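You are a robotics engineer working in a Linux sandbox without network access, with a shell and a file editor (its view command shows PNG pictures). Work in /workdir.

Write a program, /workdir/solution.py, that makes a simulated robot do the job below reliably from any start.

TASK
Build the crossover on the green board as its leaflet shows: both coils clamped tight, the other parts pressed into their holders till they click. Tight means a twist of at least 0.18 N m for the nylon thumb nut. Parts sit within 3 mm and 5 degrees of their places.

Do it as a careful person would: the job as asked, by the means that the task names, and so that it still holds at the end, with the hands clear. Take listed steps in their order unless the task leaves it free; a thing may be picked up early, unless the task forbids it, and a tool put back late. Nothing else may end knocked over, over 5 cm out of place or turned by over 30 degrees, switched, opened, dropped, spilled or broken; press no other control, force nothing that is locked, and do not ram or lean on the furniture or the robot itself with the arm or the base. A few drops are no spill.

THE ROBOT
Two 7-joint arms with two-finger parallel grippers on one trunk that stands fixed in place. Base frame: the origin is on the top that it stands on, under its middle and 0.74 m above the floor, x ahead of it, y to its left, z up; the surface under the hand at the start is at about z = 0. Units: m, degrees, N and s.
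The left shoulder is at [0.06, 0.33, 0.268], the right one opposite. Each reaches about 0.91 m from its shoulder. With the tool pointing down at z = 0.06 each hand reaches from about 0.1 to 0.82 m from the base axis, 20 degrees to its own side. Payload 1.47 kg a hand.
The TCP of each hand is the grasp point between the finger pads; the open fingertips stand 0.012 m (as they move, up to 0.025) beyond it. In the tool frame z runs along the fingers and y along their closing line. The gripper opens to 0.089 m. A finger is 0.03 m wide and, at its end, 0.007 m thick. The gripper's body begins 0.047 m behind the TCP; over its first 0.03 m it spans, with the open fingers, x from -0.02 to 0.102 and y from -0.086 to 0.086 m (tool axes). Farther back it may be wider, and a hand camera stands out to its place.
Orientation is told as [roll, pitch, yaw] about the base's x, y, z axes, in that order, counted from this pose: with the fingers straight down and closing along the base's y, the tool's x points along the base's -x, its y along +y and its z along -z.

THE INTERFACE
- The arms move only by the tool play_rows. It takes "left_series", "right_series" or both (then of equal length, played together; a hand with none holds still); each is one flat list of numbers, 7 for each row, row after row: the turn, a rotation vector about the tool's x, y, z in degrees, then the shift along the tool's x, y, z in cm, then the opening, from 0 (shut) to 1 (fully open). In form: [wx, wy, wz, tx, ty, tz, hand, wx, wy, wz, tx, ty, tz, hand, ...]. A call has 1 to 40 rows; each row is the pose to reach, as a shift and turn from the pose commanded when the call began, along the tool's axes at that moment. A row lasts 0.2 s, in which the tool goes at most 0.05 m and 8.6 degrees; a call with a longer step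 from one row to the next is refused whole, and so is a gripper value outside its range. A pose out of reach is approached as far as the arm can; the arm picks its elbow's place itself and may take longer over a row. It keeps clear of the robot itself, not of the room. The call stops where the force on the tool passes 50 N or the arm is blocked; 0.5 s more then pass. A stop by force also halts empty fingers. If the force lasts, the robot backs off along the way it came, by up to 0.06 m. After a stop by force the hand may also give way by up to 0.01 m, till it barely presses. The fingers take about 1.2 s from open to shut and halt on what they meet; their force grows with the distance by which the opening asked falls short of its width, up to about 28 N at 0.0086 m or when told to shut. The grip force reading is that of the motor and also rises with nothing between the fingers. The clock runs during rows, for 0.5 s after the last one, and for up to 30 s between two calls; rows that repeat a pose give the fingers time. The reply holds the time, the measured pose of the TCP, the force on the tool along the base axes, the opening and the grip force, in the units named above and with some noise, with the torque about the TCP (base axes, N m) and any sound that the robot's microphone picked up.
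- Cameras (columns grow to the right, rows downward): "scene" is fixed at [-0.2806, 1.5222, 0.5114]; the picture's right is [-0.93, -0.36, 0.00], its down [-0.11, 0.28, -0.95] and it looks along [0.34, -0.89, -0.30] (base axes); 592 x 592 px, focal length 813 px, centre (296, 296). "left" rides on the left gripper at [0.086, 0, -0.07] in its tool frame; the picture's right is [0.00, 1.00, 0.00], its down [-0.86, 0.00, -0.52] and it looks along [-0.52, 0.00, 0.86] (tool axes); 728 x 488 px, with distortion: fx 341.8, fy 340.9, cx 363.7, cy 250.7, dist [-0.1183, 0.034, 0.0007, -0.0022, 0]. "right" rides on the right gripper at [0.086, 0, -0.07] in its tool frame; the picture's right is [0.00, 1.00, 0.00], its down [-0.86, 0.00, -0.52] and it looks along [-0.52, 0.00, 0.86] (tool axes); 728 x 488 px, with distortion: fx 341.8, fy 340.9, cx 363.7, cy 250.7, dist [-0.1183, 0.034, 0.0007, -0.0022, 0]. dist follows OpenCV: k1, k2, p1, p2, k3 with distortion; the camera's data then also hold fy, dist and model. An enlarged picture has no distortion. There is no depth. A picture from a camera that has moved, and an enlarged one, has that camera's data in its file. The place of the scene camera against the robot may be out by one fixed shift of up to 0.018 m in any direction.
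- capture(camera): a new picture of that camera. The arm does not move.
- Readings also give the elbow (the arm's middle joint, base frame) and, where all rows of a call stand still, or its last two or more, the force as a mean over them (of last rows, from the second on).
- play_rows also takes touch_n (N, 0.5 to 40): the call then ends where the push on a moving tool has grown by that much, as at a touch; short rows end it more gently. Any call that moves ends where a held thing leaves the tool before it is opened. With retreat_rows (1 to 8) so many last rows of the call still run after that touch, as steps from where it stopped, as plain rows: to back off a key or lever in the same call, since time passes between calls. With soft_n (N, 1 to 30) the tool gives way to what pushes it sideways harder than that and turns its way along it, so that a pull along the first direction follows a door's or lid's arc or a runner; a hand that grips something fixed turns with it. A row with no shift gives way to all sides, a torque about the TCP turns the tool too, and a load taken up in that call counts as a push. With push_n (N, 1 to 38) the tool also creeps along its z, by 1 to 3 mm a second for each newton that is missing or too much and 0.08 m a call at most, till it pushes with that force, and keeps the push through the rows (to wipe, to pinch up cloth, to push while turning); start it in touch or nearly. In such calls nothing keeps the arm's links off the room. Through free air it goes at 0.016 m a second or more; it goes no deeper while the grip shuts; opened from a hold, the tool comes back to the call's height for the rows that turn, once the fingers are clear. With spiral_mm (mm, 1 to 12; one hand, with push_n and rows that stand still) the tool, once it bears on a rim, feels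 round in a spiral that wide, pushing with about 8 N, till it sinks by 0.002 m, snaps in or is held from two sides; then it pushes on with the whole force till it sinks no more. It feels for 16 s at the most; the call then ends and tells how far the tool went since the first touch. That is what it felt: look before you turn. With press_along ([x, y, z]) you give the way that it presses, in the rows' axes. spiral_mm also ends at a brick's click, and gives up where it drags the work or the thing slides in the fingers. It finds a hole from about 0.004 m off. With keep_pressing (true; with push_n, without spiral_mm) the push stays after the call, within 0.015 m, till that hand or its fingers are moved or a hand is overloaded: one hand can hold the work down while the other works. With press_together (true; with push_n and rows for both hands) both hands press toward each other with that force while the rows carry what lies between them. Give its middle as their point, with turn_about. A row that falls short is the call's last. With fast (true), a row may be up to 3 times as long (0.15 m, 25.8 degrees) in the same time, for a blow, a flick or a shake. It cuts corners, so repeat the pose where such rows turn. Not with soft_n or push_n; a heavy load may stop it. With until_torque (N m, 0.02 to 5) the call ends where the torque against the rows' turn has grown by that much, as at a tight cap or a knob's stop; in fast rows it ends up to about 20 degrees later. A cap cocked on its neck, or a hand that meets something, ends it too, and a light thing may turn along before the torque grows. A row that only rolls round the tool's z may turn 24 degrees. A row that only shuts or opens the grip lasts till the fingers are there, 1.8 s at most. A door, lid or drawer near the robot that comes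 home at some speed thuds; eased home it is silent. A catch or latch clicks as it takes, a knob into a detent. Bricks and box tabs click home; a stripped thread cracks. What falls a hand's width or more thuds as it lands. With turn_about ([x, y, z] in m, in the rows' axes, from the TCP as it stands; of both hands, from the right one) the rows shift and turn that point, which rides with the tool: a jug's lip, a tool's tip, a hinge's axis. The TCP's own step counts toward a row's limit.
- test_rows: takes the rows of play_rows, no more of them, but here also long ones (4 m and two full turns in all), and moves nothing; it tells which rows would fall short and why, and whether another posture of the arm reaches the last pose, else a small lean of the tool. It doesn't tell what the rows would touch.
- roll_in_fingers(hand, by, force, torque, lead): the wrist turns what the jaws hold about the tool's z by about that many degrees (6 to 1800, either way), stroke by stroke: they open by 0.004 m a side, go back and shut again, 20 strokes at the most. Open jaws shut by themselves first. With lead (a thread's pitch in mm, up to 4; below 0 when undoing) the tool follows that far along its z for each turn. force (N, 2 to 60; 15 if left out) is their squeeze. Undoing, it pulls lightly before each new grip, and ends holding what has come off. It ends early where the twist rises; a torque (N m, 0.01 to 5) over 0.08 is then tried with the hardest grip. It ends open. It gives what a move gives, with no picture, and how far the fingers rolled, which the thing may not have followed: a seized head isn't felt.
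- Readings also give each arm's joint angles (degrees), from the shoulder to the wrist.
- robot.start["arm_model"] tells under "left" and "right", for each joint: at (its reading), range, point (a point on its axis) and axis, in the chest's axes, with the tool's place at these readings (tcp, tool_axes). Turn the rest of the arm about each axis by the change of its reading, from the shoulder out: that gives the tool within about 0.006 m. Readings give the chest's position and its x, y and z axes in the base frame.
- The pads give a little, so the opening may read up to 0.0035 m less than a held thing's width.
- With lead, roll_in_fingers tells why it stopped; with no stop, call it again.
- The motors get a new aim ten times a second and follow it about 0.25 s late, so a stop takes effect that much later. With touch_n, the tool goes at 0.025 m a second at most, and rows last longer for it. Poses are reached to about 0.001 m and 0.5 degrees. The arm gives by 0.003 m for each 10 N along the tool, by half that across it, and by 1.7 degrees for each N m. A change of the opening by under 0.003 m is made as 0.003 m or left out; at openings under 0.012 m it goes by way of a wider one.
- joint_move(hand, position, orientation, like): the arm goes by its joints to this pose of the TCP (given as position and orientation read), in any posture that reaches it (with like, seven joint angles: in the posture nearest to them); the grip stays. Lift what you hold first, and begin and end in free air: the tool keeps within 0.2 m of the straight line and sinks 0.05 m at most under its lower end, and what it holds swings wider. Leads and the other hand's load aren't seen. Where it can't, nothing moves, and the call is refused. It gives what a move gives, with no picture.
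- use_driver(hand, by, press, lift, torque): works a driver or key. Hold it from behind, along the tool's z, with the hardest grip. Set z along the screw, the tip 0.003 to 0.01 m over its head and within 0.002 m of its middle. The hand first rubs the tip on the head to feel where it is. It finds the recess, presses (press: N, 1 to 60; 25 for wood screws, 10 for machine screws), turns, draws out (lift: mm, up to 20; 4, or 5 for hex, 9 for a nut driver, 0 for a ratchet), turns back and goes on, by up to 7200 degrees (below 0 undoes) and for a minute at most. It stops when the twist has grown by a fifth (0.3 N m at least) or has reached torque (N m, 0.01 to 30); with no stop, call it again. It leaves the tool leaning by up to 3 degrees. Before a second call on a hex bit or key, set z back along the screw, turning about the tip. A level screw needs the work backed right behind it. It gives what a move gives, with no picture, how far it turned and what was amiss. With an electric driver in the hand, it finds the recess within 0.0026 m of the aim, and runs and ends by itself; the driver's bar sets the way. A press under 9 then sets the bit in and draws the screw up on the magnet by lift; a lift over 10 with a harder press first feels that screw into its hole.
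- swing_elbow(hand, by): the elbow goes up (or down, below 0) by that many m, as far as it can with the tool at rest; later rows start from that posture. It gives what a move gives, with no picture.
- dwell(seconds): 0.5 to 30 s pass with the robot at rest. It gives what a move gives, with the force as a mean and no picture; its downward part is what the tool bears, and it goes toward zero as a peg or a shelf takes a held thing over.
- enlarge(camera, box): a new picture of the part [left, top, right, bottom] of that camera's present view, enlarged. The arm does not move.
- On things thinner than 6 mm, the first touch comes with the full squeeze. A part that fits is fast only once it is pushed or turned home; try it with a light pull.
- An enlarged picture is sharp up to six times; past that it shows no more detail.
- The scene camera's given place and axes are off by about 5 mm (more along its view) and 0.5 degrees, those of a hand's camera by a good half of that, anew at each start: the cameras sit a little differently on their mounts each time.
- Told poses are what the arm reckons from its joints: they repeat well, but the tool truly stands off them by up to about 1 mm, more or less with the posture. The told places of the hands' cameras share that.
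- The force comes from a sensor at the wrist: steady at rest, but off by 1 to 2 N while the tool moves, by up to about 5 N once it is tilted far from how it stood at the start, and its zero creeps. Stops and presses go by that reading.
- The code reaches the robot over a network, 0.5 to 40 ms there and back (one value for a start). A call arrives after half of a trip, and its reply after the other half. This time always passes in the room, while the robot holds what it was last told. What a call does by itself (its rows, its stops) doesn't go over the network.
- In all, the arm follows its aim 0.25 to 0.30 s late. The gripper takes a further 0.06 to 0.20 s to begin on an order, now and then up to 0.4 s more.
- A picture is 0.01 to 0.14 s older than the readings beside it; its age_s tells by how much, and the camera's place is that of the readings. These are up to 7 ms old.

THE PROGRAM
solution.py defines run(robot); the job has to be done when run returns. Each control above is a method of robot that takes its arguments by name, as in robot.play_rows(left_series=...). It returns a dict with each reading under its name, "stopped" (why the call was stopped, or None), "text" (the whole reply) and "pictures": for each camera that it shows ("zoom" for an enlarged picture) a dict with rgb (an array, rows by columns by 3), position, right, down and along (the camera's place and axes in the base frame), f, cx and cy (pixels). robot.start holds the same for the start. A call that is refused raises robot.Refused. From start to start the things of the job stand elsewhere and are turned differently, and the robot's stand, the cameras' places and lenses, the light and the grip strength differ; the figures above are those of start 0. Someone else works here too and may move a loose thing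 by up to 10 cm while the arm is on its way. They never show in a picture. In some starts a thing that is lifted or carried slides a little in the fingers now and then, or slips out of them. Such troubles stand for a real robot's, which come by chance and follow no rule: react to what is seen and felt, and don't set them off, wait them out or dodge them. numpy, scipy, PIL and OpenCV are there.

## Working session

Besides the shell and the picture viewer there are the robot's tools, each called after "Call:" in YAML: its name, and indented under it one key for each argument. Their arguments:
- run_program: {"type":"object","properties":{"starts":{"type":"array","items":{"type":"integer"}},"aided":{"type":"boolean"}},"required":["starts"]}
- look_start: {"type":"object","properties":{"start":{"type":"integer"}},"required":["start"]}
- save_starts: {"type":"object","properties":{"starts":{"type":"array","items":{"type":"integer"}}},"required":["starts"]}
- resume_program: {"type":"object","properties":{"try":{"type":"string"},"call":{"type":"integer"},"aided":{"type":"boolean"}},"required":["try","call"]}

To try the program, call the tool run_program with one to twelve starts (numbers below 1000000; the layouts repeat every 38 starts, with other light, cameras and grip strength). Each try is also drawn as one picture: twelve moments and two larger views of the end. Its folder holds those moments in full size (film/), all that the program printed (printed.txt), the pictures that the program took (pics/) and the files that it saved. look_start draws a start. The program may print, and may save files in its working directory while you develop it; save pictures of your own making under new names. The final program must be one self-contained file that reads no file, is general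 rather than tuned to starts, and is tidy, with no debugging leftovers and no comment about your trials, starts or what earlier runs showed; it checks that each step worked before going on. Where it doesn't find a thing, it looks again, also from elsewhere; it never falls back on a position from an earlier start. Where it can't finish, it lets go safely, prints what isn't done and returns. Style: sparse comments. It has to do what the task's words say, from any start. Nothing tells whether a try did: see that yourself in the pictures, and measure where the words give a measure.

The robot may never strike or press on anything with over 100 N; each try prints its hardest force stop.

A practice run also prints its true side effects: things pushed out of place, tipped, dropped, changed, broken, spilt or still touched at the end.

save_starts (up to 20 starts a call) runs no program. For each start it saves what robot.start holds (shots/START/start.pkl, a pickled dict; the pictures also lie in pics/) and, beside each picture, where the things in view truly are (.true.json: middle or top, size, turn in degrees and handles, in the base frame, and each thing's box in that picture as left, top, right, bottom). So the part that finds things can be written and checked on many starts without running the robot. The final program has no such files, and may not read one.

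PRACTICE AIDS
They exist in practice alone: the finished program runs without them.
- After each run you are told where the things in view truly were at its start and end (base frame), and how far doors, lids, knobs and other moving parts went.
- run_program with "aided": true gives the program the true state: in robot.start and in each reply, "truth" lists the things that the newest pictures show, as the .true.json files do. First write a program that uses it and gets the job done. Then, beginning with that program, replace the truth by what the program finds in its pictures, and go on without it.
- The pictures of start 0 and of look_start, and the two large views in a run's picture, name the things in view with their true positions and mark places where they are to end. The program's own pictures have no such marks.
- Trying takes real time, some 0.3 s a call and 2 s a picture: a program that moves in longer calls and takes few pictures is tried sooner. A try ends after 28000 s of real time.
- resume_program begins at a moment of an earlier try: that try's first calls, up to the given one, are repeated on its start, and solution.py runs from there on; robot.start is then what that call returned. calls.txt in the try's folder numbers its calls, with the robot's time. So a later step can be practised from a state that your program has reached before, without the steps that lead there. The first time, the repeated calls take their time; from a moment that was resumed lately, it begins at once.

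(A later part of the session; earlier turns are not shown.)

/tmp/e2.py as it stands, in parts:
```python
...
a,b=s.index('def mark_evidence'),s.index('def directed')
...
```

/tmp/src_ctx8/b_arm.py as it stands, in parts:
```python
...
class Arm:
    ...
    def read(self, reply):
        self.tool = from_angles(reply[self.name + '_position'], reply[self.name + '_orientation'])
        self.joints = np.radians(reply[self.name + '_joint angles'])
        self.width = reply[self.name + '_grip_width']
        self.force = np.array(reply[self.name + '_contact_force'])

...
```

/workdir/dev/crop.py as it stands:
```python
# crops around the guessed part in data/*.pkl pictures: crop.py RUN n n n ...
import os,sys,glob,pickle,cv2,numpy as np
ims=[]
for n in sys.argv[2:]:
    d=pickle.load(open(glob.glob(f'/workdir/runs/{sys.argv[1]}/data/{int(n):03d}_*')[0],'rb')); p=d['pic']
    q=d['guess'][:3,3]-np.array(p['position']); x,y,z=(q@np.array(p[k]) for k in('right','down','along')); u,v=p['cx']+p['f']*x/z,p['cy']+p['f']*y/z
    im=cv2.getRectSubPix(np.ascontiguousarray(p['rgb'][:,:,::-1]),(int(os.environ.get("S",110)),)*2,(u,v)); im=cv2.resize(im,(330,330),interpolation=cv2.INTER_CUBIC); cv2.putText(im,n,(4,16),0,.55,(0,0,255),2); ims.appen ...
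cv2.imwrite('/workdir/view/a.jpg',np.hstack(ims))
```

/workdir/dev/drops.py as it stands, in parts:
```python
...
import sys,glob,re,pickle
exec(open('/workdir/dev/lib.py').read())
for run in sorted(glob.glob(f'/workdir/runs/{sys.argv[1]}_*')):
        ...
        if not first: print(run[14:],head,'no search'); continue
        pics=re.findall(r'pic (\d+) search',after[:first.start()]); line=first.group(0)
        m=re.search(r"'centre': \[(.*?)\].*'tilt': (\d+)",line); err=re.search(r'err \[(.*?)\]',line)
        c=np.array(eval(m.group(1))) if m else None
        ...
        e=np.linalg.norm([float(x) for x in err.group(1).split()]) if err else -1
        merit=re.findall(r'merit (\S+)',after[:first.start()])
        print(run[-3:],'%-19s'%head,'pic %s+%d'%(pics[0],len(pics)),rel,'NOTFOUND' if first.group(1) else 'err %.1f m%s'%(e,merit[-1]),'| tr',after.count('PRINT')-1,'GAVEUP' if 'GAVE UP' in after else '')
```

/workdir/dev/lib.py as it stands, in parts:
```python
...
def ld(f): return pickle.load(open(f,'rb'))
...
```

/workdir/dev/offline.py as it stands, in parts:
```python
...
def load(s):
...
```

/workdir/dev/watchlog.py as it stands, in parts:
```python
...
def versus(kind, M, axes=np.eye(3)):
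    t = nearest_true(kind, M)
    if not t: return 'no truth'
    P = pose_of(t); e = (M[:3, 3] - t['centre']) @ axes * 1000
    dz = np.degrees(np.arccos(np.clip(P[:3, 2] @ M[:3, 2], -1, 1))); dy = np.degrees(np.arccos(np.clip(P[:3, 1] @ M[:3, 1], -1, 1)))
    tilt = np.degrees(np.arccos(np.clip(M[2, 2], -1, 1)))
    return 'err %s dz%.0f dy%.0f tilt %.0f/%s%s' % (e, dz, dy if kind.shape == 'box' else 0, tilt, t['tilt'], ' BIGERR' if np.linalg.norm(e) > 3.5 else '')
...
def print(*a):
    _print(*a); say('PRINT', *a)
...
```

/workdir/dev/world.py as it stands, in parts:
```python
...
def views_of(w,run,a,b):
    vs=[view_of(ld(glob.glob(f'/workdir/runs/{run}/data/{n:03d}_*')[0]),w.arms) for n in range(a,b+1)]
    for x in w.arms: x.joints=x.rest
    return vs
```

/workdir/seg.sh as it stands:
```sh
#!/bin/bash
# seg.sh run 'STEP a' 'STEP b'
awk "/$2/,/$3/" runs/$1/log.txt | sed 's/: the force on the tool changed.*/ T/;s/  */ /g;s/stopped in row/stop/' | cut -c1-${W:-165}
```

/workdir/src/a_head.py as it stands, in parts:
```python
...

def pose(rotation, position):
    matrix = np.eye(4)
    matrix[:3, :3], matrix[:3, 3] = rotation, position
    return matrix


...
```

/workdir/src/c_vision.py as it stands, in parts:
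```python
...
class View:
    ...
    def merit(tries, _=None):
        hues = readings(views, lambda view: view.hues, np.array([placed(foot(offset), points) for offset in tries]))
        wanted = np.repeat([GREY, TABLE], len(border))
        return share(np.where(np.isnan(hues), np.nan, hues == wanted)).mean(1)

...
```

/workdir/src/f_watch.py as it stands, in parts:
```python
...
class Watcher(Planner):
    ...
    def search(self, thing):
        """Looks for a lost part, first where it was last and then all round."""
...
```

```bash
cd /workdir; sed -n '917,948p' runs/037_start209/log.txt | sed 's/: the force on the tool changed.*/ T/;s/  */ /g;s/stopped in row/stop/' | cut -c1-230 ; S=260 python3 dev/crop.py 037_start209 200 204 205 209
```

```text
STEP C4 yellow capacitor cpu 663
2196.3 joint l [426.6 289.1 111.3] F [-0.9 1.3 0.3] w30.0 g0 [8, -8, -2, 147, 0, 41, -139] 
2197.4 play_ l [426.6 289. 111.3] F [-0.9 1.4 0.3] w45.9 g0 
 pic 199 sight
 accept yellow capacitor merit 1.01 sure 28 err [0.1 0. 0. ] dz0 dy0 tilt 90/90 
2198.7 play_ l [426.6 289. 111.3] F [-0.9 1.5 0.3] w45.9 g0 
2202.9 play_ l {'touch_n': 5} [427.4 289.2 26.5] F [-0.4 1.4 0.4] w45.9 g0 
2204.3 play_ l [427.4 289.2 26.5] F [-0.4 1.4 0.3] w31.8 g28 
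2205.5 play_ l [426.1 289.3 111.1] F [-0.3 0.9 -0.2] w31.8 g28 
2207.8 joint l [364.2 14.3 112.2] F [-0.5 1.2 0.2] w31.8 g28 [46, 3, 0, 134, 0, 42, -159] 
2210.1 play_ l [363.7 13. 112.2] F [-0.6 1.4 0.5] w35.9 g0 
 DROPPED [ 63.8 -56.6 91.1]
PRINT C4: the yellow capacitor slipped out of the left hand
 SEARCH yellow capacitor [379.2 5.4 94. ]
2213.2 joint l [239.4 539.7 400.3] F [-0.4 1.4 0. ] w35.9 g0 [-50, -37, 0, 121, 0, 96, -60] 
2216.2 joint r [379.5 6.2 199.9] F [ 0.1 -0.5 0.2] w88.4 g0 [38, 1, 9, 121, 0, 58, 46] 
 pic 200 search
2219.0 joint r [379.2 5.9 199.9] F [ 0. -0.6 0.2] w88.4 g0 [37, 0, 9, 121, 0, 58, 136] 
 pic 201 search
2224.3 joint r [379.6 5.4 199.5] F [ 0. -0.5 0.3] w88.4 g0 [35, 1, 12, 121, 0, 58, -43] 
 pic 202 search
2227.2 joint r [378.9 5.1 200.1] F [-0.1 -0.5 0.3] w88.4 g0 [33, 0, 13, 122, 0, 58, -133] 
 pic 203 search
 accept yellow capacitor merit 0.63 sure 10 err [-0.6 0.5 0.3] dz152 dy28 tilt 76/76 MOVED 87
 FOUND [318.4 -4.5 32.3] err [-0.6 0.5 0.3] dz152 dy28 tilt 76/76 {'name': 'film capacitor', 'centre': [0.319, -0.005, 0.032], 'size': [0.032, 0.016, 0.026], 'yaw': 124.0, 'tilt': 76, 'foot_top_z': [0.021, 0.043]}
2231.3 joint r [316.3 -1.2 141.4] F [ 0.1 -0.7 0.4] w88.4 g0 [50, -3, 3, 136, 0, 48, -72] 
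2232.7 play_ r [316.3 -1.1 141.3] F [ 0.1 -0.5 0.4] w43.3 g0 
 pic 204 sight
 accept yellow capacitor merit 0.85 sure 36 err [-0.4 0.5 0.3] dz152 dy28 tilt 76/76 
2234.0 play_ r [316.3 -1.1 141.3] F [ 0. -0.4 0.3] w43.3 g0 
2238.0 play_ r {'touch_n': 5} [316.1 -1.5 56.1] F [ 0.1 -0.4 0.4] w43.3 g0 
2239.1 play_ r [316.1 -1.3 56.2] F [-0.1 -0.4 0.5] w28.1 g28 
```

View /workdir/view/a.jpg

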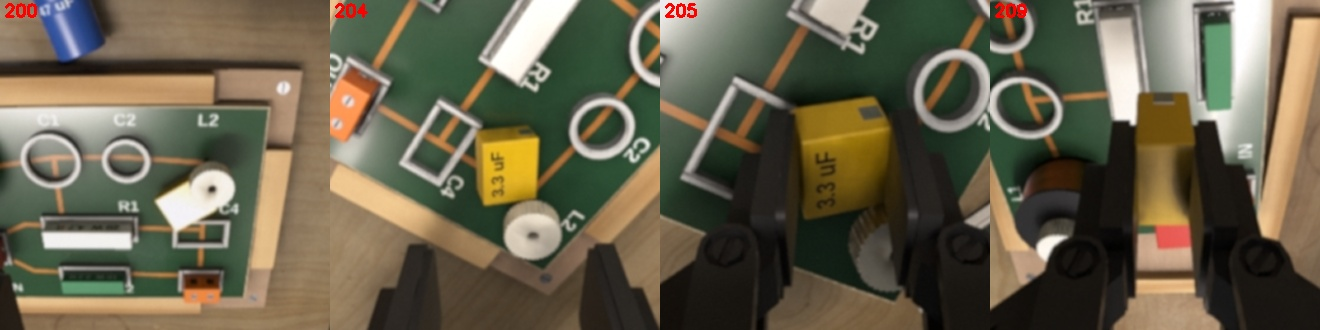

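```bash
cd /workdir; cat > /tmp/f1.py <<'E'
exec(open('/workdir/dev/lib.py').read())
import re
ims=[]; seen=[]
for run in sorted(glob.glob('/workdir/runs/03[4-7]_*')):
    L=open(run+'/log.txt').read().split('\n'); pics=[]
    for i,l in enumerate(L):
        m=re.search(r'pic (\d+) search',l)
        if m: pics.append(int(m.group(1)))
        if 'SEARCH' in l: pics=[]; kind=l.split('SEARCH ')[1].split(' [')[0]
        if ' FOUND' in l and ('BIGERR' in l or 'no truth' in l):
            P=np.array([float(x) for x in re.search(r'\[(.*?)\]',l).group(1).split()])/1000
            if any(r==run and np.linalg.norm(P-p)<.02 for r,p in seen): continue
            seen.append((run,P)); merit=re.search(r'merit (\S+)',L[i-1]); best=None
            for n in pics:
                d=ld(glob.glob(f'{run}/data/{n:03d}_*')[0]); p=d['pic']; q=P-np.array(p['position']); x,y,z=(q@np.array(p[k]) for k in('right','down','along')); r=(x*x+y*y)/z/z; s=1-.118*r+.034*r*r; u,v=p['cx']+p['f']*s*x/z,p['cy']+p['f']*s*y/z
                if z>0 and 0<u<728 and 0<v<488 and (best is None or np.linalg.norm(q)<best[0]): best=np.linalg.norm(q),cv2.getRectSubPix(np.ascontiguousarray(p['rgb'][:,:,::-1]),(90,90),(u,v))
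            if best is None: continue
            im=cv2.resize(best[1],(180,180),interpolation=cv2.INTER_CUBIC); cv2.putText(im,f"{run[14:17]}/{run[-3:]} {merit and merit.group(1)} d{best[0]:.2f}",(2,12),0,.42,(0,0,255),1); cv2.putText(im,kind,(2,175),0,.42,(0,0,255),1); ims.append(im)
            print(run[14:],kind,P,pics[:1],len(pics))
while len(ims)%8: ims.append(ims[0]*0)
cv2.imwrite('/workdir/view/a.jpg',np.vstack([np.hstack(ims[i:i+8]) for i in range(0,len(ims),8)]))
E
python3 /tmp/f1.py
```

```text
034_start129 thumb nut [-0.088 -0.061  0.008] [31] 3
034_start143 thumb nut [0.578 0.219 0.013] [81] 18
035_start137 black capacitor [0.509 0.052 0.011] [90] 1
035_start157 plug [0.395 0.029 0.007] [58] 1
035_start157 blue capacitor [ 0.43  -0.187  0.015] [89] 1
035_start163 thumb nut [ 0.447 -0.623  0.013] [31] 3
035_start163 thumb nut [0.295 0.132 0.013] [36] 18
037_start137 thumb nut [ 0.468 -0.616  0.013] [54] 3
037_start137 white resistor [ 0.287 -0.585  0.009] [74] 4
037_start137 white resistor [ 0.27  -0.164  0.026] [78] 18
037_start137 red capacitor [ 0.473 -0.098  0.016] [124] 2
037_start190 black capacitor [ 0.697 -0.017  0.011] [181] 18
037_start190 black capacitor [0.239 0.257 0.037] [199] 17
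037_start195 thumb nut [-0.095 -0.1    0.013] [67] 3
037_start195 white resistor [ 0.178 -0.325  0.009] [95] 3
037_start195 white resistor [ 0.609 -0.661  0.009] [99] 4
037_start195 green resistor [-0.111 -0.17   0.009] [114] 3
037_start195 green resistor [ 0.239 -0.187  0.03 ] [118] 4
037_start197 black capacitor [ 0.387 -0.666  0.011] [183] 3
037_start197 black capacitor [ 0.497 -0.052  0.018] [187] 18
037_start203 green resistor [ 0.421 -0.216  0.009] [132] 3
037_start203 plug [-0.099 -0.06   0.011] [189] 3
037_start203 yellow capacitor [-0.1   -0.082  0.016] [212] 3
037_start203 black capacitor [ 0.387 -0.616  0.011] [239] 3
037_start206 thumb nut [ 0.292 -0.558  0.013] [44] 3
037_start206 thumb nut [ 0.301 -0.468  0.013] [49] 3
037_start206 white resistor [-0.093  0.195  0.009] [98] 1
037_start209 white resistor [ 0.457 -0.207  0.009] [137] 3
```

View /workdir/view/a.jpg

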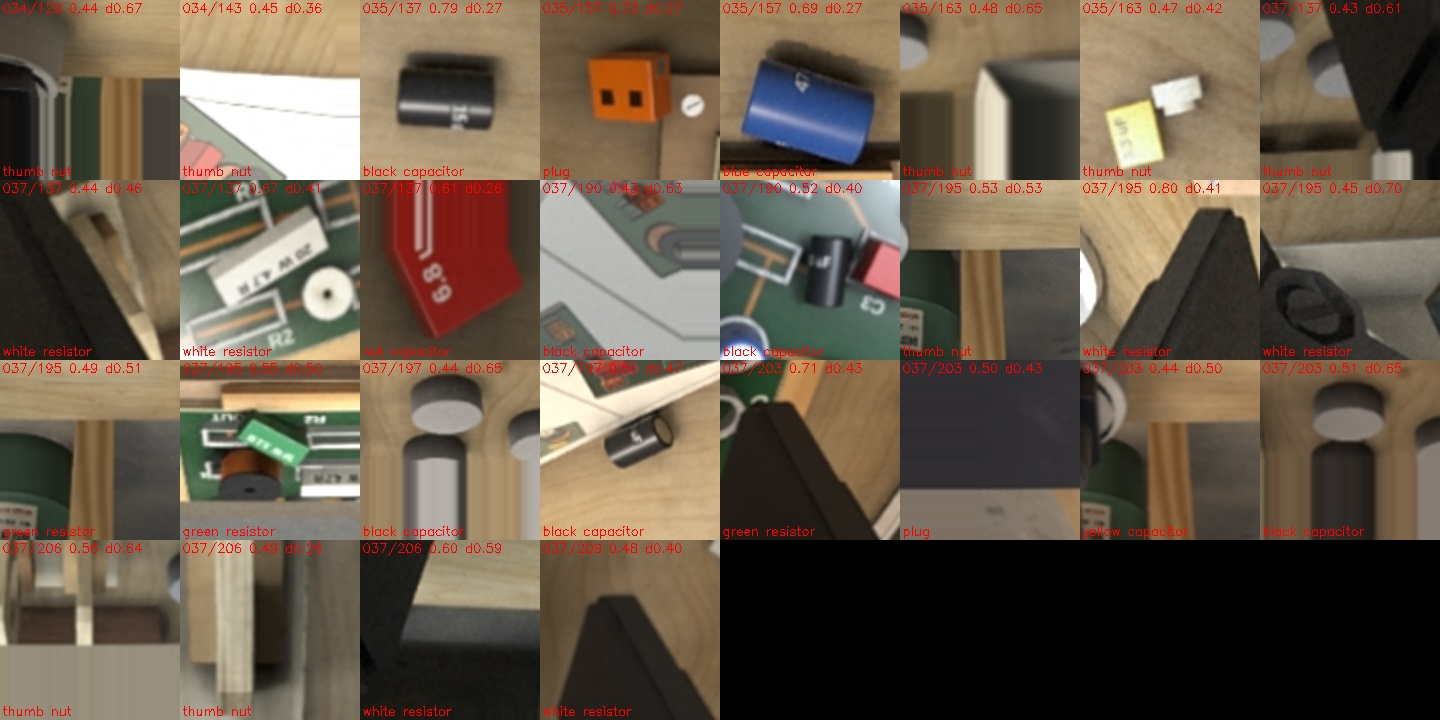

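```bash
cd /workdir; cat > /tmp/f2.py <<'E'
import glob,re,collections,numpy as np
S=collections.defaultdict(list)
for run in sorted(glob.glob('/workdir/runs/03[1-7]_*')):
    L=open(run+'/log.txt').read().split('\n'); tag=None
    for l in L:
        m=re.search(r'pic (\d+) (\w+)',l)
        if m: tag=m.group(2); n=m.group(1)
        m=re.search(r'accept (.*?) merit (\S+)',l)
        if m:
            bad='BIGERR' in l or 'no truth' in l
            S[tag,m.group(1),bad].append((float(m.group(2)),run[14:]+':'+n))
for k in sorted(S):
    v=sorted(S[k]); a=np.array([x for x,_ in v])
    print(k,len(a),'min',a[:5],'med %.2f'%np.median(a), 'max %.2f'%a.max(), (v[-1][1] if k[2] else v[0][1]))
E
python3 /tmp/f2.py; W=200 ./seg.sh 037_start206 'STEP R1' 'STEP R2' | sed -n '10,42p'; python3 - <<'E'
import json,glob
print(sorted(round(t['centre'][0],3) for f in glob.glob('/workdir/dev/layouts/*.json') for t in (lambda d: d if isinstance(d,list) else d['things'])(json.load(open(f))) if t['name'].split()[-1] in ('coil','nut','resistor','plug','capacitor'))[:8])
E
```

```text
('search', 'black capacitor', False) 38 min [0.54 0.55 0.56 0.56 0.57] med 0.76 max 0.81 037_start190:179
('search', 'black capacitor', True) 6 min [0.43 0.44 0.5  0.51 0.52] med 0.51 max 0.79 035_start137:90
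('search', 'blue capacitor', False) 10 min [0.71 0.73 0.73 0.74 0.75] med 0.77 max 0.86 037_start203:231
('search', 'blue capacitor', True) 1 min [0.69] med 0.69 max 0.69 035_start157:89
('search', 'green resistor', False) 55 min [0.65 0.73 0.73 0.78 0.78] med 0.81 max 1.00 037_start209:169
('search', 'green resistor', True) 4 min [0.44 0.49 0.55 0.71] med 0.52 max 0.71 037_start203:134
('search', 'large coil', False) 19 min [0.52 0.58 0.58 0.58 0.59] med 0.60 max 0.74 037_start203:23
('search', 'plug', False) 49 min [0.58 0.59 0.59 0.62 0.62] med 0.68 max 1.01 037_start206:155
('search', 'plug', True) 2 min [0.5  0.73] med 0.61 max 0.73 035_start157:58
('search', 'red capacitor', False) 14 min [0.66 0.75 0.77 0.81 0.81] med 0.92 max 1.00 037_start137:129
('search', 'red capacitor', True) 1 min [0.61] med 0.61 max 0.61 037_start137:125
('search', 'small coil', False) 40 min [0.52 0.55 0.59 0.62 0.63] med 0.69 max 0.72 037_start197:31
('search', 'thumb nut', False) 76 min [0.52 0.52 0.52 0.53 0.54] med 0.70 max 0.83 034_start129:54
('search', 'thumb nut', True) 10 min [0.43 0.44 0.45 0.47 0.48] med 0.48 max 0.56 037_start206:46
('search', 'white resistor', False) 15 min [0.67 0.71 0.76 0.78 0.79] med 0.82 max 1.00 037_start195:106
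('search', 'white resistor', True) 6 min [0.44 0.45 0.48 0.6  0.67] med 0.54 max 0.80 037_start195:97
('search', 'yellow capacitor', False) 11 min [0.63 0.69 0.7  0.85 0.87] med 0.87 max 0.99 037_start209:203
('search', 'yellow capacitor', True) 1 min [0.44] med 0.44 max 0.44 037_start203:214
('sight', 'black capacitor', False) 89 min [0.5  0.53 0.55 0.55 0.56] med 0.75 max 0.89 037_start195:203
('sight', 'black capacitor', True) 5 min [0.49 0.61 0.67 0.7  0.76] med 0.67 max 0.76 037_start190:175
('sight', 'blue capacitor', False) 89 min [0.67 0.68 0.71 0.73 0.73] med 0.88 max 1.01 037_start137:141
('sight', 'blue capacitor', True) 1 min [0.7] med 0.70 max 0.70 033_start96:58
('sight', 'green resistor', False) 101 min [0.64 0.67 0.69 0.69 0.71] med 0.97 max 1.08 037_start209:170
('sight', 'large coil', False) 73 min [0.53 0.54 0.56 0.57 0.59] med 0.67 max 0.80 036_start201:20
('sight', 'plug', False) 347 min [0.48 0.67 0.7  0.7  0.74] med 0.86 max 1.09 037_start206:156
('sight', 'plug', True) 2 min [0.53 0.56] med 0.55 max 0.56 032_start93:53
('sight', 'red capacitor', False) 87 min [0.74 0.8  0.81 0.81 0.84] med 1.00 max 1.10 037_start197:120
('sight', 'red capacitor', True) 2 min [0.55 0.62] med 0.58 max 0.62 037_start137:127
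('sight', 'small coil', False) 90 min [0.43 0.59 0.59 0.61 0.61] med 0.68 max 0.80 037_start197:32
('sight', 'thumb nut', False) 217 min [0.47 0.48 0.5  0.51 0.52] med 0.72 max 0.82 037_start195:62
('sight', 'thumb nut', True) 5 min [0.43 0.67 0.69 0.71 0.74] med 0.69 max 0.74 034_start137:37
('sight', 'white resistor', False) 81 min [0.65 0.72 0.79 0.83 0.84] med 0.96 max 1.08 037_start209:159
('sight', 'white resistor', True) 26 min [0.43 0.43 0.43 0.44 0.44] med 0.45 max 0.95 037_start137:66
('sight', 'yellow capacitor', False) 79 min [0.76 0.79 0.81 0.85 0.88] med 1.01 max 1.08 037_start203:220
 846.6 joint l [327.1 113.4 177.2] F [ 0.4 -0.4 -0.1] w18.9 g28 [40, -19, -1, 144, 1, 58, -15] 
 847.8 joint l [309.4 25.2 115.1] F [-0.1 -0.7 0. ] w18.9 g28 [46, -7, 4, 146, 3, 36, -18] 
 849.6 play_ l [310. 24.4 115.6] F [ 0.1 -0.7 0.6] w22.9 g0 
 DROPPED [ 9. 5. 94.7]
PRINT R1: the white resistor slipped out of the left hand
 SEARCH white resistor [313.8 15.8 93.6]
 852.2 joint l [313.3 15.8 199.5] F [ 0.5 -0.5 0.3] w22.9 g0 [45, -11, 6, 133, 1, 57, 50] 
 853.8 play_ l [313.6 15.8 199.4] F [ 0.4 -0.5 0.3] w88.8 g0 
 pic 98 search
 accept white resistor merit 0.60 sure 0 err [-407.6 186.4 -25.5] dz94 dy86 tilt 180/86 BIGERR MOVED 452
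 FOUND [-92.6 195.4 9.5] err [-407.6 186.4 -25.5] dz94 dy86 tilt 180/86 BIGERR {'name': 'ceramic resistor', 'centre': [0.315, 0.009, 0.035], 'size': [0.06, 0.014, 0.019], 'yaw': 110.0, 'tilt': 86, 'fo
 869.2 joint l [176.1 160.1 374. ] F [ 0.1 -0.5 0.3] w88.8 g0 [65, -59, -1, 138, -7, 94, 27] 
 871.2 joint l [-133.6 295.6 525.6] F [ 0. -0.9 0.2] w88.8 g0 [131, -38, 62, 117, -50, 128, -34] 
 873.2 joint l [-115.7 195.5 109.6] F [ 0.2 -0.8 0.4] w88.8 g0 [149, -16, 5, 154, -11, 68, -19] 
 874.4 play_ l [-115.7 195.3 109.8] F [ 0.2 -0.7 0.2] w73.9 g0 
 pic 99 sight
 accept white resistor merit 0.45 sure 6 err [-413.5 186. -25.5] dz94 dy86 tilt 180/86 BIGERR 
 875.9 play_ l [-121.4 194.4 109.6] F [ 0.3 -1.1 0.1] w73.9 g0 
 879.9 play_ l {'touch_n': 5} [-100.5 195.1 27.2] F [ 0.2 -0.4 0.3] w73.9 g0 
 881.7 play_ l [-100.4 195.1 27.1] F [ 0.2 -0.3 0.3] w0.0 g22 
 883.5 play_ l [-100.4 195.1 27. ] F [ 0.2 -0.4 0.4] w73.5 g0 
 884.8 play_ l [-121.4 195. 109.8] F [-0.1 -0.7 0.1] w73.5 g0 
PRINT R1: the fingers did not close on the white resistor
 886.8 joint l [-121.2 194.9 109.6] F [-0.1 -0.7 0.2] w73.5 g0 [148, -16, 6, 154, -11, 68, -19] 
 887.6 play_ l [-121.2 194.9 109.6] F [-0.1 -0.8 0. ] w73.5 g0 
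 pic 100 sight
 accept white resistor merit 0.43 sure 14 err [-414.4 186.9 -25.5] dz94 dy86 tilt 180/86 BIGERR 
 889.3 play_ l [-122.6 195.6 109.8] F [ 0.1 -0.9 0.1] w73.5 g0 
 893.3 play_ l {'touch_n': 5} [-101.4 196. 26.8] F [ 0.4 -0.6 0.3] w73.5 g0 
 895.1 play_ l [-101.3 196. 26.7] F [ 0.5 -0.5 0.3] w0.0 g22 
 896.9 play_ l [-101.3 196. 26.7] F [ 0.4 -0.6 0.3] w73.5 g0 
 898.2 play_ l [-122.6 195.8 109.7] F [ 0.6 -0.7 -0.2] w73.5 g0 
PRINT R1: the fingers did not close on the white resistor
[-0.039, -0.024, 0.009, 0.016, 0.016, 0.016, 0.023, 0.027]
```

```bash
cd /workdir; ls; wc -l src/*.py
```

```text
build.py
dev
last.sh
lg.sh
mk.py
mont.py
pics
probe.sh
runs
seg.sh
shots
solution.py
src
start0
tab.py
tab2.py
vd.py
view
vl.py
xb.sh
  192 src/a_head.py
  140 src/b_arm.py
  589 src/c_vision.py
  252 src/d_motion.py
  277 src/e_plan.py
  194 src/f_watch.py
  211 src/g_build.py
 1855 total
```

```bash
cd /workdir; cat src/a_head.py src/b_arm.py
```

```text
"""Builds the loudspeaker crossover in the order of its leaflet.

Coils and nuts are put on with one hand. The other parts lie on their backs, so one hand
picks each up and holds it upright for the other, which presses it into its holder.
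"""
from collections import namedtuple
from dataclasses import dataclass
from functools import cached_property
from itertools import product

import cv2
import numpy as np
from scipy.ndimage import distance_transform_edt, map_coordinates
from scipy.sparse.csgraph import dijkstra

X, Y, Z = np.eye(3)
MM = 0.001
OPEN = 0.089

# A part's axes: x along its length, y out of its labelled face, z up as it stands on the board.
Kind = namedtuple('Kind', 'name shape size colour')
LARGE_COIL = Kind('large coil', 'disc', (0.058, 0.058, 0.028), 'coil')
SMALL_COIL = Kind('small coil', 'disc', (0.044, 0.044, 0.020), 'coil')
COILS = LARGE_COIL, SMALL_COIL
NUT = Kind('thumb nut', 'disc', (0.026, 0.026, 0.016), 'white')
WHITE_RESISTOR = Kind('white resistor', 'box', (0.060, 0.014, 0.019), 'white')
GREEN_RESISTOR = Kind('green resistor', 'box', (0.046, 0.012, 0.018), 'green')
PLUG = Kind('plug', 'box', (0.026, 0.014, 0.022), 'orange')
RED_FILM = Kind('red capacitor', 'box', (0.042, 0.022, 0.032), 'red')
YELLOW_FILM = Kind('yellow capacitor', 'box', (0.032, 0.016, 0.026), 'yellow')
BLUE_CAN = Kind('blue capacitor', 'can', (0.030, 0.030, 0.046), 'blue')
BLACK_CAN = Kind('black capacitor', 'can', (0.022, 0.022, 0.036), 'black')

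# Places on the board, from the middle of its top; x runs toward the row of the coils.
Step = namedtuple('Step', 'kind label place')
STEPS = [
    Step(LARGE_COIL, 'L1', (0.035, 0.080, 0)),
    Step(SMALL_COIL, 'L2', (0.042, -0.088, 0)),
    Step(NUT, 'L1', (0.035, 0.080, LARGE_COIL.size[2])),
    Step(NUT, 'L2', (0.042, -0.088, SMALL_COIL.size[2])),
    Step(WHITE_RESISTOR, 'R1', (-0.008, -0.008, 0)),
    Step(GREEN_RESISTOR, 'R2', (-0.052, -0.008, 0)),
    Step(PLUG, 'IN', (-0.064, 0.088, 0)),
    Step(PLUG, 'OUT', (-0.056, -0.088, 0)),
    Step(RED_FILM, 'C3', (-0.026, 0.078, 0)),
    Step(YELLOW_FILM, 'C4', (-0.012, -0.086, 0)),
    Step(BLUE_CAN, 'C1', (0.046, 0.012, 0)),
    Step(BLACK_CAN, 'C2', (0.046, -0.036, 0)),
]
BOARD_TOP = 0.021
BOARD_HALF = (0.079, 0.124)
STUD_OVER_COIL = 0.009
RIM_HEIGHT = {'box': 0.006, 'can': 0.008}
RIM_WIDTH = {'box': 0.0035, 'can': 0.00405}
NUT_TORQUE = 0.25
NUT_LEAST_TURN = 1700  # the thread takes six turns
LEAFLET_SIZE = (0.42, 0.297)
LEAFLET_LEAN = 26.5
SURVEY_FLOOR = 0.28
MOVES_PER_STEP = 24


class Trouble(Exception):
    """A step went wrong and may be tried again."""


class NoWay(Trouble):
    """An arm cannot get where it was sent."""


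class Stuck(Exception):
    """The job cannot go on."""


@dataclass(eq=False)
class Thing:
    kind: Kind
    pose: np.ndarray
    seated: bool = False
    lost: bool = False
    surety: float = 0  # how strongly its marks have told which way round it is


# ---------------------------------------------------------------- geometry

def pose(rotation, position):
    matrix = np.eye(4)
    matrix[:3, :3], matrix[:3, 3] = rotation, position
    return matrix


def shift(vector):
    return pose(np.eye(3), vector)


def turn(degrees):
    return pose(cv2.Rodrigues(np.radians(np.asarray(degrees, float)))[0], 0)


def frame(x, z, position):
    return pose(np.column_stack([x, np.cross(z, x), z]), position)


def heading(degrees):
    return turn(degrees * Z)[:3, 0]


def downward(position, yaw):
    return frame(-heading(yaw), -Z, position)


def unit(vectors):
    return vectors / np.maximum(np.linalg.norm(vectors, axis=-1, keepdims=True), 1e-12)


def onto(direction, other):
    return turn(unit(np.cross(direction, other)) * np.degrees(np.arccos(np.clip(direction @ other, -1, 1))))


def placed(matrix, points):
    """Points moved by a pose, or by each of several."""
    origin = matrix[:3, 3] if matrix.ndim == 2 else matrix[:, None, :3, 3]
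    return np.asarray(points) @ matrix[..., :3, :3].swapaxes(-1, -2) + origin


def apart(matrix, other):
    return np.linalg.norm((matrix - other)[:3, 3])


def rotation_of(matrix):
    return np.degrees(cv2.Rodrigues(np.ascontiguousarray(matrix[:3, :3]))[0].ravel())


def from_angles(position, angles):
    roll, pitch, yaw = angles
    return shift(position) @ turn(yaw * Z) @ turn(pitch * Y) @ turn(roll * X) @ downward(0, 0)


def to_angles(tool):
    rest = tool @ downward(0, 0)
    yaw = np.degrees(np.arctan2(rest[1, 0], rest[0, 0]))
    rest = turn(-yaw * Z) @ rest
    roll, pitch = np.degrees(np.arctan2([-rest[1, 2], -rest[2, 0]], [rest[1, 1], rest[0, 0]]))
    return [float(roll), float(pitch), float(yaw)]


inverse = np.linalg.inv
Solid = namedtuple('Solid', 'pose half round')


def block(matrix, size, rounded=False):
    half = np.array(size) / 2
    return Solid(matrix, half, half[0] * rounded)


def solid_of(kind, matrix):
    return block(matrix, kind.size, kind.shape != 'box')


def distances(points, solids):
    """Distance of each point from each solid, zero inside."""
    frames = inverse([solid.pose for solid in solids]).astype(np.float32)
    radius = np.float32([solid.round for solid in solids])
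    core = np.float32([solid.half - (solid.round, solid.round, 0) for solid in solids])
    flat = np.float32(points).reshape(-1, 3)
    x, y, z = (np.maximum(np.abs(flat @ frames[:, i, :3].T + frames[:, i, 3]) - core[:, i], 0) ** 2 for i in range(3))
    return np.sqrt(np.maximum(np.sqrt(x + y) - radius, 0) ** 2 + z).reshape(*np.shape(points)[:-1], len(solids))


def ball_gaps(middles, radii, others, other_radii):
    """Least gap between two sets of balls, for each row of the first."""
    squares = (middles ** 2).sum(2)[..., None] + (others ** 2).sum(2)[:, None] - 2 * middles @ others.transpose(0, 2, 1)
    return ((np.sqrt(np.abs(squares)) - other_radii).min(2) - radii).min(1)


def reach_along(kind, matrix, direction):
    """How far a part extends from its middle in a direction."""
    local = np.abs(direction @ matrix[:3, :3]) * kind.size / 2
    return local.sum() if kind.shape == 'box' else np.hypot(*local[:2]) + local[2]


def foot_of(kind, matrix):
    return matrix[:3, 3] - reach_along(kind, matrix, Z) * Z


def on_board(kind, matrix):
    return foot_of(kind, matrix)[2] > BOARD_TOP / 2


def grip_width(kind, hold):
    return 2 * reach_along(kind, np.eye(4), hold[:3, 1])


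# ---------------------------------------------------------------- the robot

FINGER_HALF = 0.015
CAMERA_MOUNT = pose(np.column_stack([Y, unit(np.array([-0.857, 0, -0.515])), unit(np.array([-0.515, 0, 0.857]))]),
                    (0.086, 0, -0.07))
TRUNK = [
    block(shift((0, 0, 0.025)), (0.102, 0.102, 0.05), True),
    block(shift((0, 0, 0.07)), (0.08, 0.08, 0.04), True),
    block(shift((-0.024, 0, 0.098)), (0.205, 0.068, 0.036)),
    block(shift((-0.01, 0, 0.1)) @ turn(-13 * Y) @ shift(0.4 * Z), (0.056, 0.056, 0.8), True),
]


def fingertip(width):
    """How far the fingertips stand beyond the TCP at this opening."""
    return np.sqrt(0.055 ** 2 - (width / 2 - 0.0085) ** 2) - 0.0295


def hand_balls(width):
    """Balls (x, y, z, radius) in the tool's frame that cover the hand."""
    tip, side = fingertip(width), width / 2
    half = [(x, side + 0.0035, tip - back, 0.0035)
            for x in (-0.0115, -0.004, 0.004, 0.0115) for back in (0.0035, 0.011)]
    half += [(x, side + 0.007, tip - back, 0.008) for x in (-0.008, 0.008) for back in (0.024, 0.037)]
    half += [(0, side + 0.013, tip - 0.05, 0.015), (0, side + 0.021, -0.048, 0.019), (0, side + 0.021, -0.068, 0.021),
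             (0, 0.025, -0.095, 0.04), (0, 0.012, -0.13, 0.044), (0.086, 0.011, -0.068, 0.022)]
    middle = [(0.075, 0, -0.1, 0.02), (0.055, 0, -0.13, 0.02), (0, 0, -0.17, 0.045), (0, 0, -0.22, 0.047),
              (0, 0, -0.26, 0.05)]
    return np.vstack([half, np.multiply(half, (1, -1, 1, 1)), middle])


class Arm:
    LINK_RADII = np.array([0.06, 0.06, 0.06, 0.058, 0.056, 0.056, 0.054, 0.056, 0.056, 0.052, 0.04, 0.046, 0.052])
    UPPER_ARM, WRIST = 5, 10
    SEEDS = np.radians([(0, 0, swivel, 120, *wrist, 0) for swivel in (0, 25, -25, 55, -55)
                        for wrist in ((0, 55), (160 * np.sign(-swivel or 1), -35))])

    def __init__(self, name, start):
        model, chest = start['arm_model'][name], np.array(start['chest position'])
        self.name = name
        self.axes = unit(np.array(model['axis']))
        self.points = np.array(model['point']) + chest
        self.at = np.radians(model['at'])
        self.low, self.high = np.radians(model['range']).T
        u, _, v = np.linalg.svd(np.transpose(model['tool_axes']))
        self.tool_at = pose(u @ v, np.array(model['tcp']) + chest)
        self.cross = np.cross(np.eye(3), self.axes[:, None])
        self.base = self.points[0] * (1, 1, 0)
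        self.side = np.sign(self.base[1])
        self.pedestal = [block(shift(self.base + 0.006 * Z), (0.128, 0.128, 0.012), True),
                         block(shift(self.base + 0.12 * Z), (0.135, 0.135, 0.24), True),
                         block(shift(self.base + (-0.065, 0, 0.03)), (0.06, 0.07, 0.06))]
        self.mount = CAMERA_MOUNT
        self.load = self.hold = None
        self.read(start)
        self.aim, self.opening = self.tool, min(self.width, OPEN)
        self.rest_pose = downward((0.24, 0.54 * self.side, 0.4), 170 * self.side)
        self.rest = self.postures(self.rest_pose[None])[0][0]

    def read(self, reply):
        self.tool = from_angles(reply[self.name + '_position'], reply[self.name + '_orientation'])
        self.joints = np.radians(reply[self.name + '_joint angles'])
        self.width = reply[self.name + '_grip_width']
        self.force = np.array(reply[self.name + '_contact_force'])

    def forward(self, joints):
        angles = (joints - self.at)[..., None, None]
        turns = np.eye(3) + np.sin(angles) * self.cross + (1 - np.cos(angles)) * (self.cross @ self.cross)
        chain = np.tile(np.eye(4), (len(joints), 1, 1))
        axes, points = np.empty((2, len(joints), 7, 3))
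        for i in range(7):
            axes[:, i] = chain[:, :3, :3] @ self.axes[i]
            points[:, i] = chain[:, :3, :3] @ self.points[i] + chain[:, :3, 3]
            chain[:, :3, :3] = chain[:, :3, :3] @ turns[:, i]
            chain[:, :3, 3] = points[:, i] - chain[:, :3, :3] @ self.points[i]
        return chain @ self.tool_at, axes, points

    @staticmethod
    def least_motion(columns, error):
        error = error * 0.1 / np.maximum(np.linalg.norm(error, axis=1, keepdims=True), 0.1)
        normal = columns.transpose(0, 2, 1) @ columns + 2e-4 * np.eye(6)
        return (columns @ np.linalg.solve(normal, error[..., None]))[..., 0]

    def follow(self, goals, joints, rounds=6):
        """Postures that rows lead to from these, and whether they reach the goals."""
        for _ in range(rounds):
            tools, axes, points = self.forward(joints)
            twist = np.cross(tools[:, :3, :3], goals[:, :3, :3], axis=1).sum(2)
            error = np.hstack([goals[:, :3, 3] - tools[:, :3, 3], 0.1 * twist])
            columns = np.dstack([np.cross(axes, tools[:, None, :3, 3] - points), 0.2 * axes])
            joints = joints + self.least_motion(columns, error)
        return joints, (np.linalg.norm(error, axis=1) < MM) & self.in_range(joints)

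    def in_range(self, joints):
        return ((joints > self.low + 0.04) & (joints < self.high - 0.04)).all(-1)

    @staticmethod
    def awkwardness(joints):
        """Grows with a swivelled elbow, a rolled forearm, a stretched arm and a wrist near its singularity."""
        return (0.6 * np.abs(joints[:, 2]) + 0.4 * np.abs(joints[:, 4]) + 2 * np.maximum(0.9 - joints[:, 3], 0)
                + 4 * np.maximum(0.35 - np.abs(np.sin(joints[:, 5])), 0))

    def postures(self, goals):
        """All postures found for the goals, and the goal that each belongs to."""
        lines, line_of = np.unique(goals[:, :3, 2:].round(5) + 0.0, axis=0, return_inverse=True)
        seeds = len(self.SEEDS)
        lines, joints = np.repeat(lines, seeds, 0), np.tile(self.SEEDS, (len(lines), 1))
        wrist = lines[..., 1] - 0.25 * lines[..., 0] - self.base
        joints[:, 0] = np.arctan2(wrist[:, 1], wrist[:, 0]) * self.axes[0, 2] - joints[:, 2]
        for _ in range(20):
            tools, axes, points = self.forward(joints)
            pointing = tools[:, None, :3, 2]
            error = np.hstack([lines[..., 1] - tools[:, :3, 3], 0.2 * (lines[..., 0] - pointing[:, 0])])
            columns = np.dstack([np.cross(axes, tools[:, None, :3, 3] - points), 0.2 * np.cross(axes, pointing)])
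            columns[:, 2] = 0
            joints = joints + self.least_motion(columns, error)
        index = np.repeat(np.arange(len(goals)), seeds)
        rows = line_of.ravel()[index] * seeds + np.tile(np.arange(seeds), len(goals))
        have, want, joints = tools[rows, :3, 0], goals[index, :3, 0], joints[rows]
        joints[:, 6] += np.arctan2((np.cross(have, want) * axes[rows, 6]).sum(1), (have * want).sum(1))
        joints = (joints + np.pi) % (2 * np.pi) - np.pi
        found = (np.linalg.norm(error[rows], axis=1) < 0.5 * MM) & self.in_range(joints)
        return joints[found], index[found]

    def balls(self, joints, width):
        """Middles and radii of balls that cover the links (first) and the hand."""
        tools, axes, points = self.forward(joints)
        shoulder, elbow, wrist = points[:, 1], points[:, 3], points[:, 5]
        bend = wrist + axes[:, 4] * ((elbow - wrist) * axes[:, 4]).sum(1, keepdims=True) * 0.72
        upper, fore, outer = points[:, 2] - shoulder, wrist - bend, self.side * axes
        links = [shoulder, shoulder - 0.075 * outer[:, 1], shoulder + 0.27 * upper - 0.055 * outer[:, 1],
                 shoulder + 0.5 * upper - 0.01 * outer[:, 1], shoulder + 0.75 * upper,
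                 elbow, elbow + 0.07 * outer[:, 3], (elbow + bend) / 2 + 0.05 * outer[:, 3], bend, bend + 0.33 * fore,
                 bend + 0.68 * fore + 0.055 * outer[:, 5], wrist + 0.055 * outer[:, 5], wrist]
        hand = hand_balls(width)
        if self.load:
            hand = np.vstack([hand, [*inverse(self.hold)[:3, 3], np.linalg.norm(self.load.kind.size) / 2]])
        return np.hstack([np.stack(links, 1), placed(tools, hand[:, :3])]), np.r_[self.LINK_RADII, hand[:, 3]]
```

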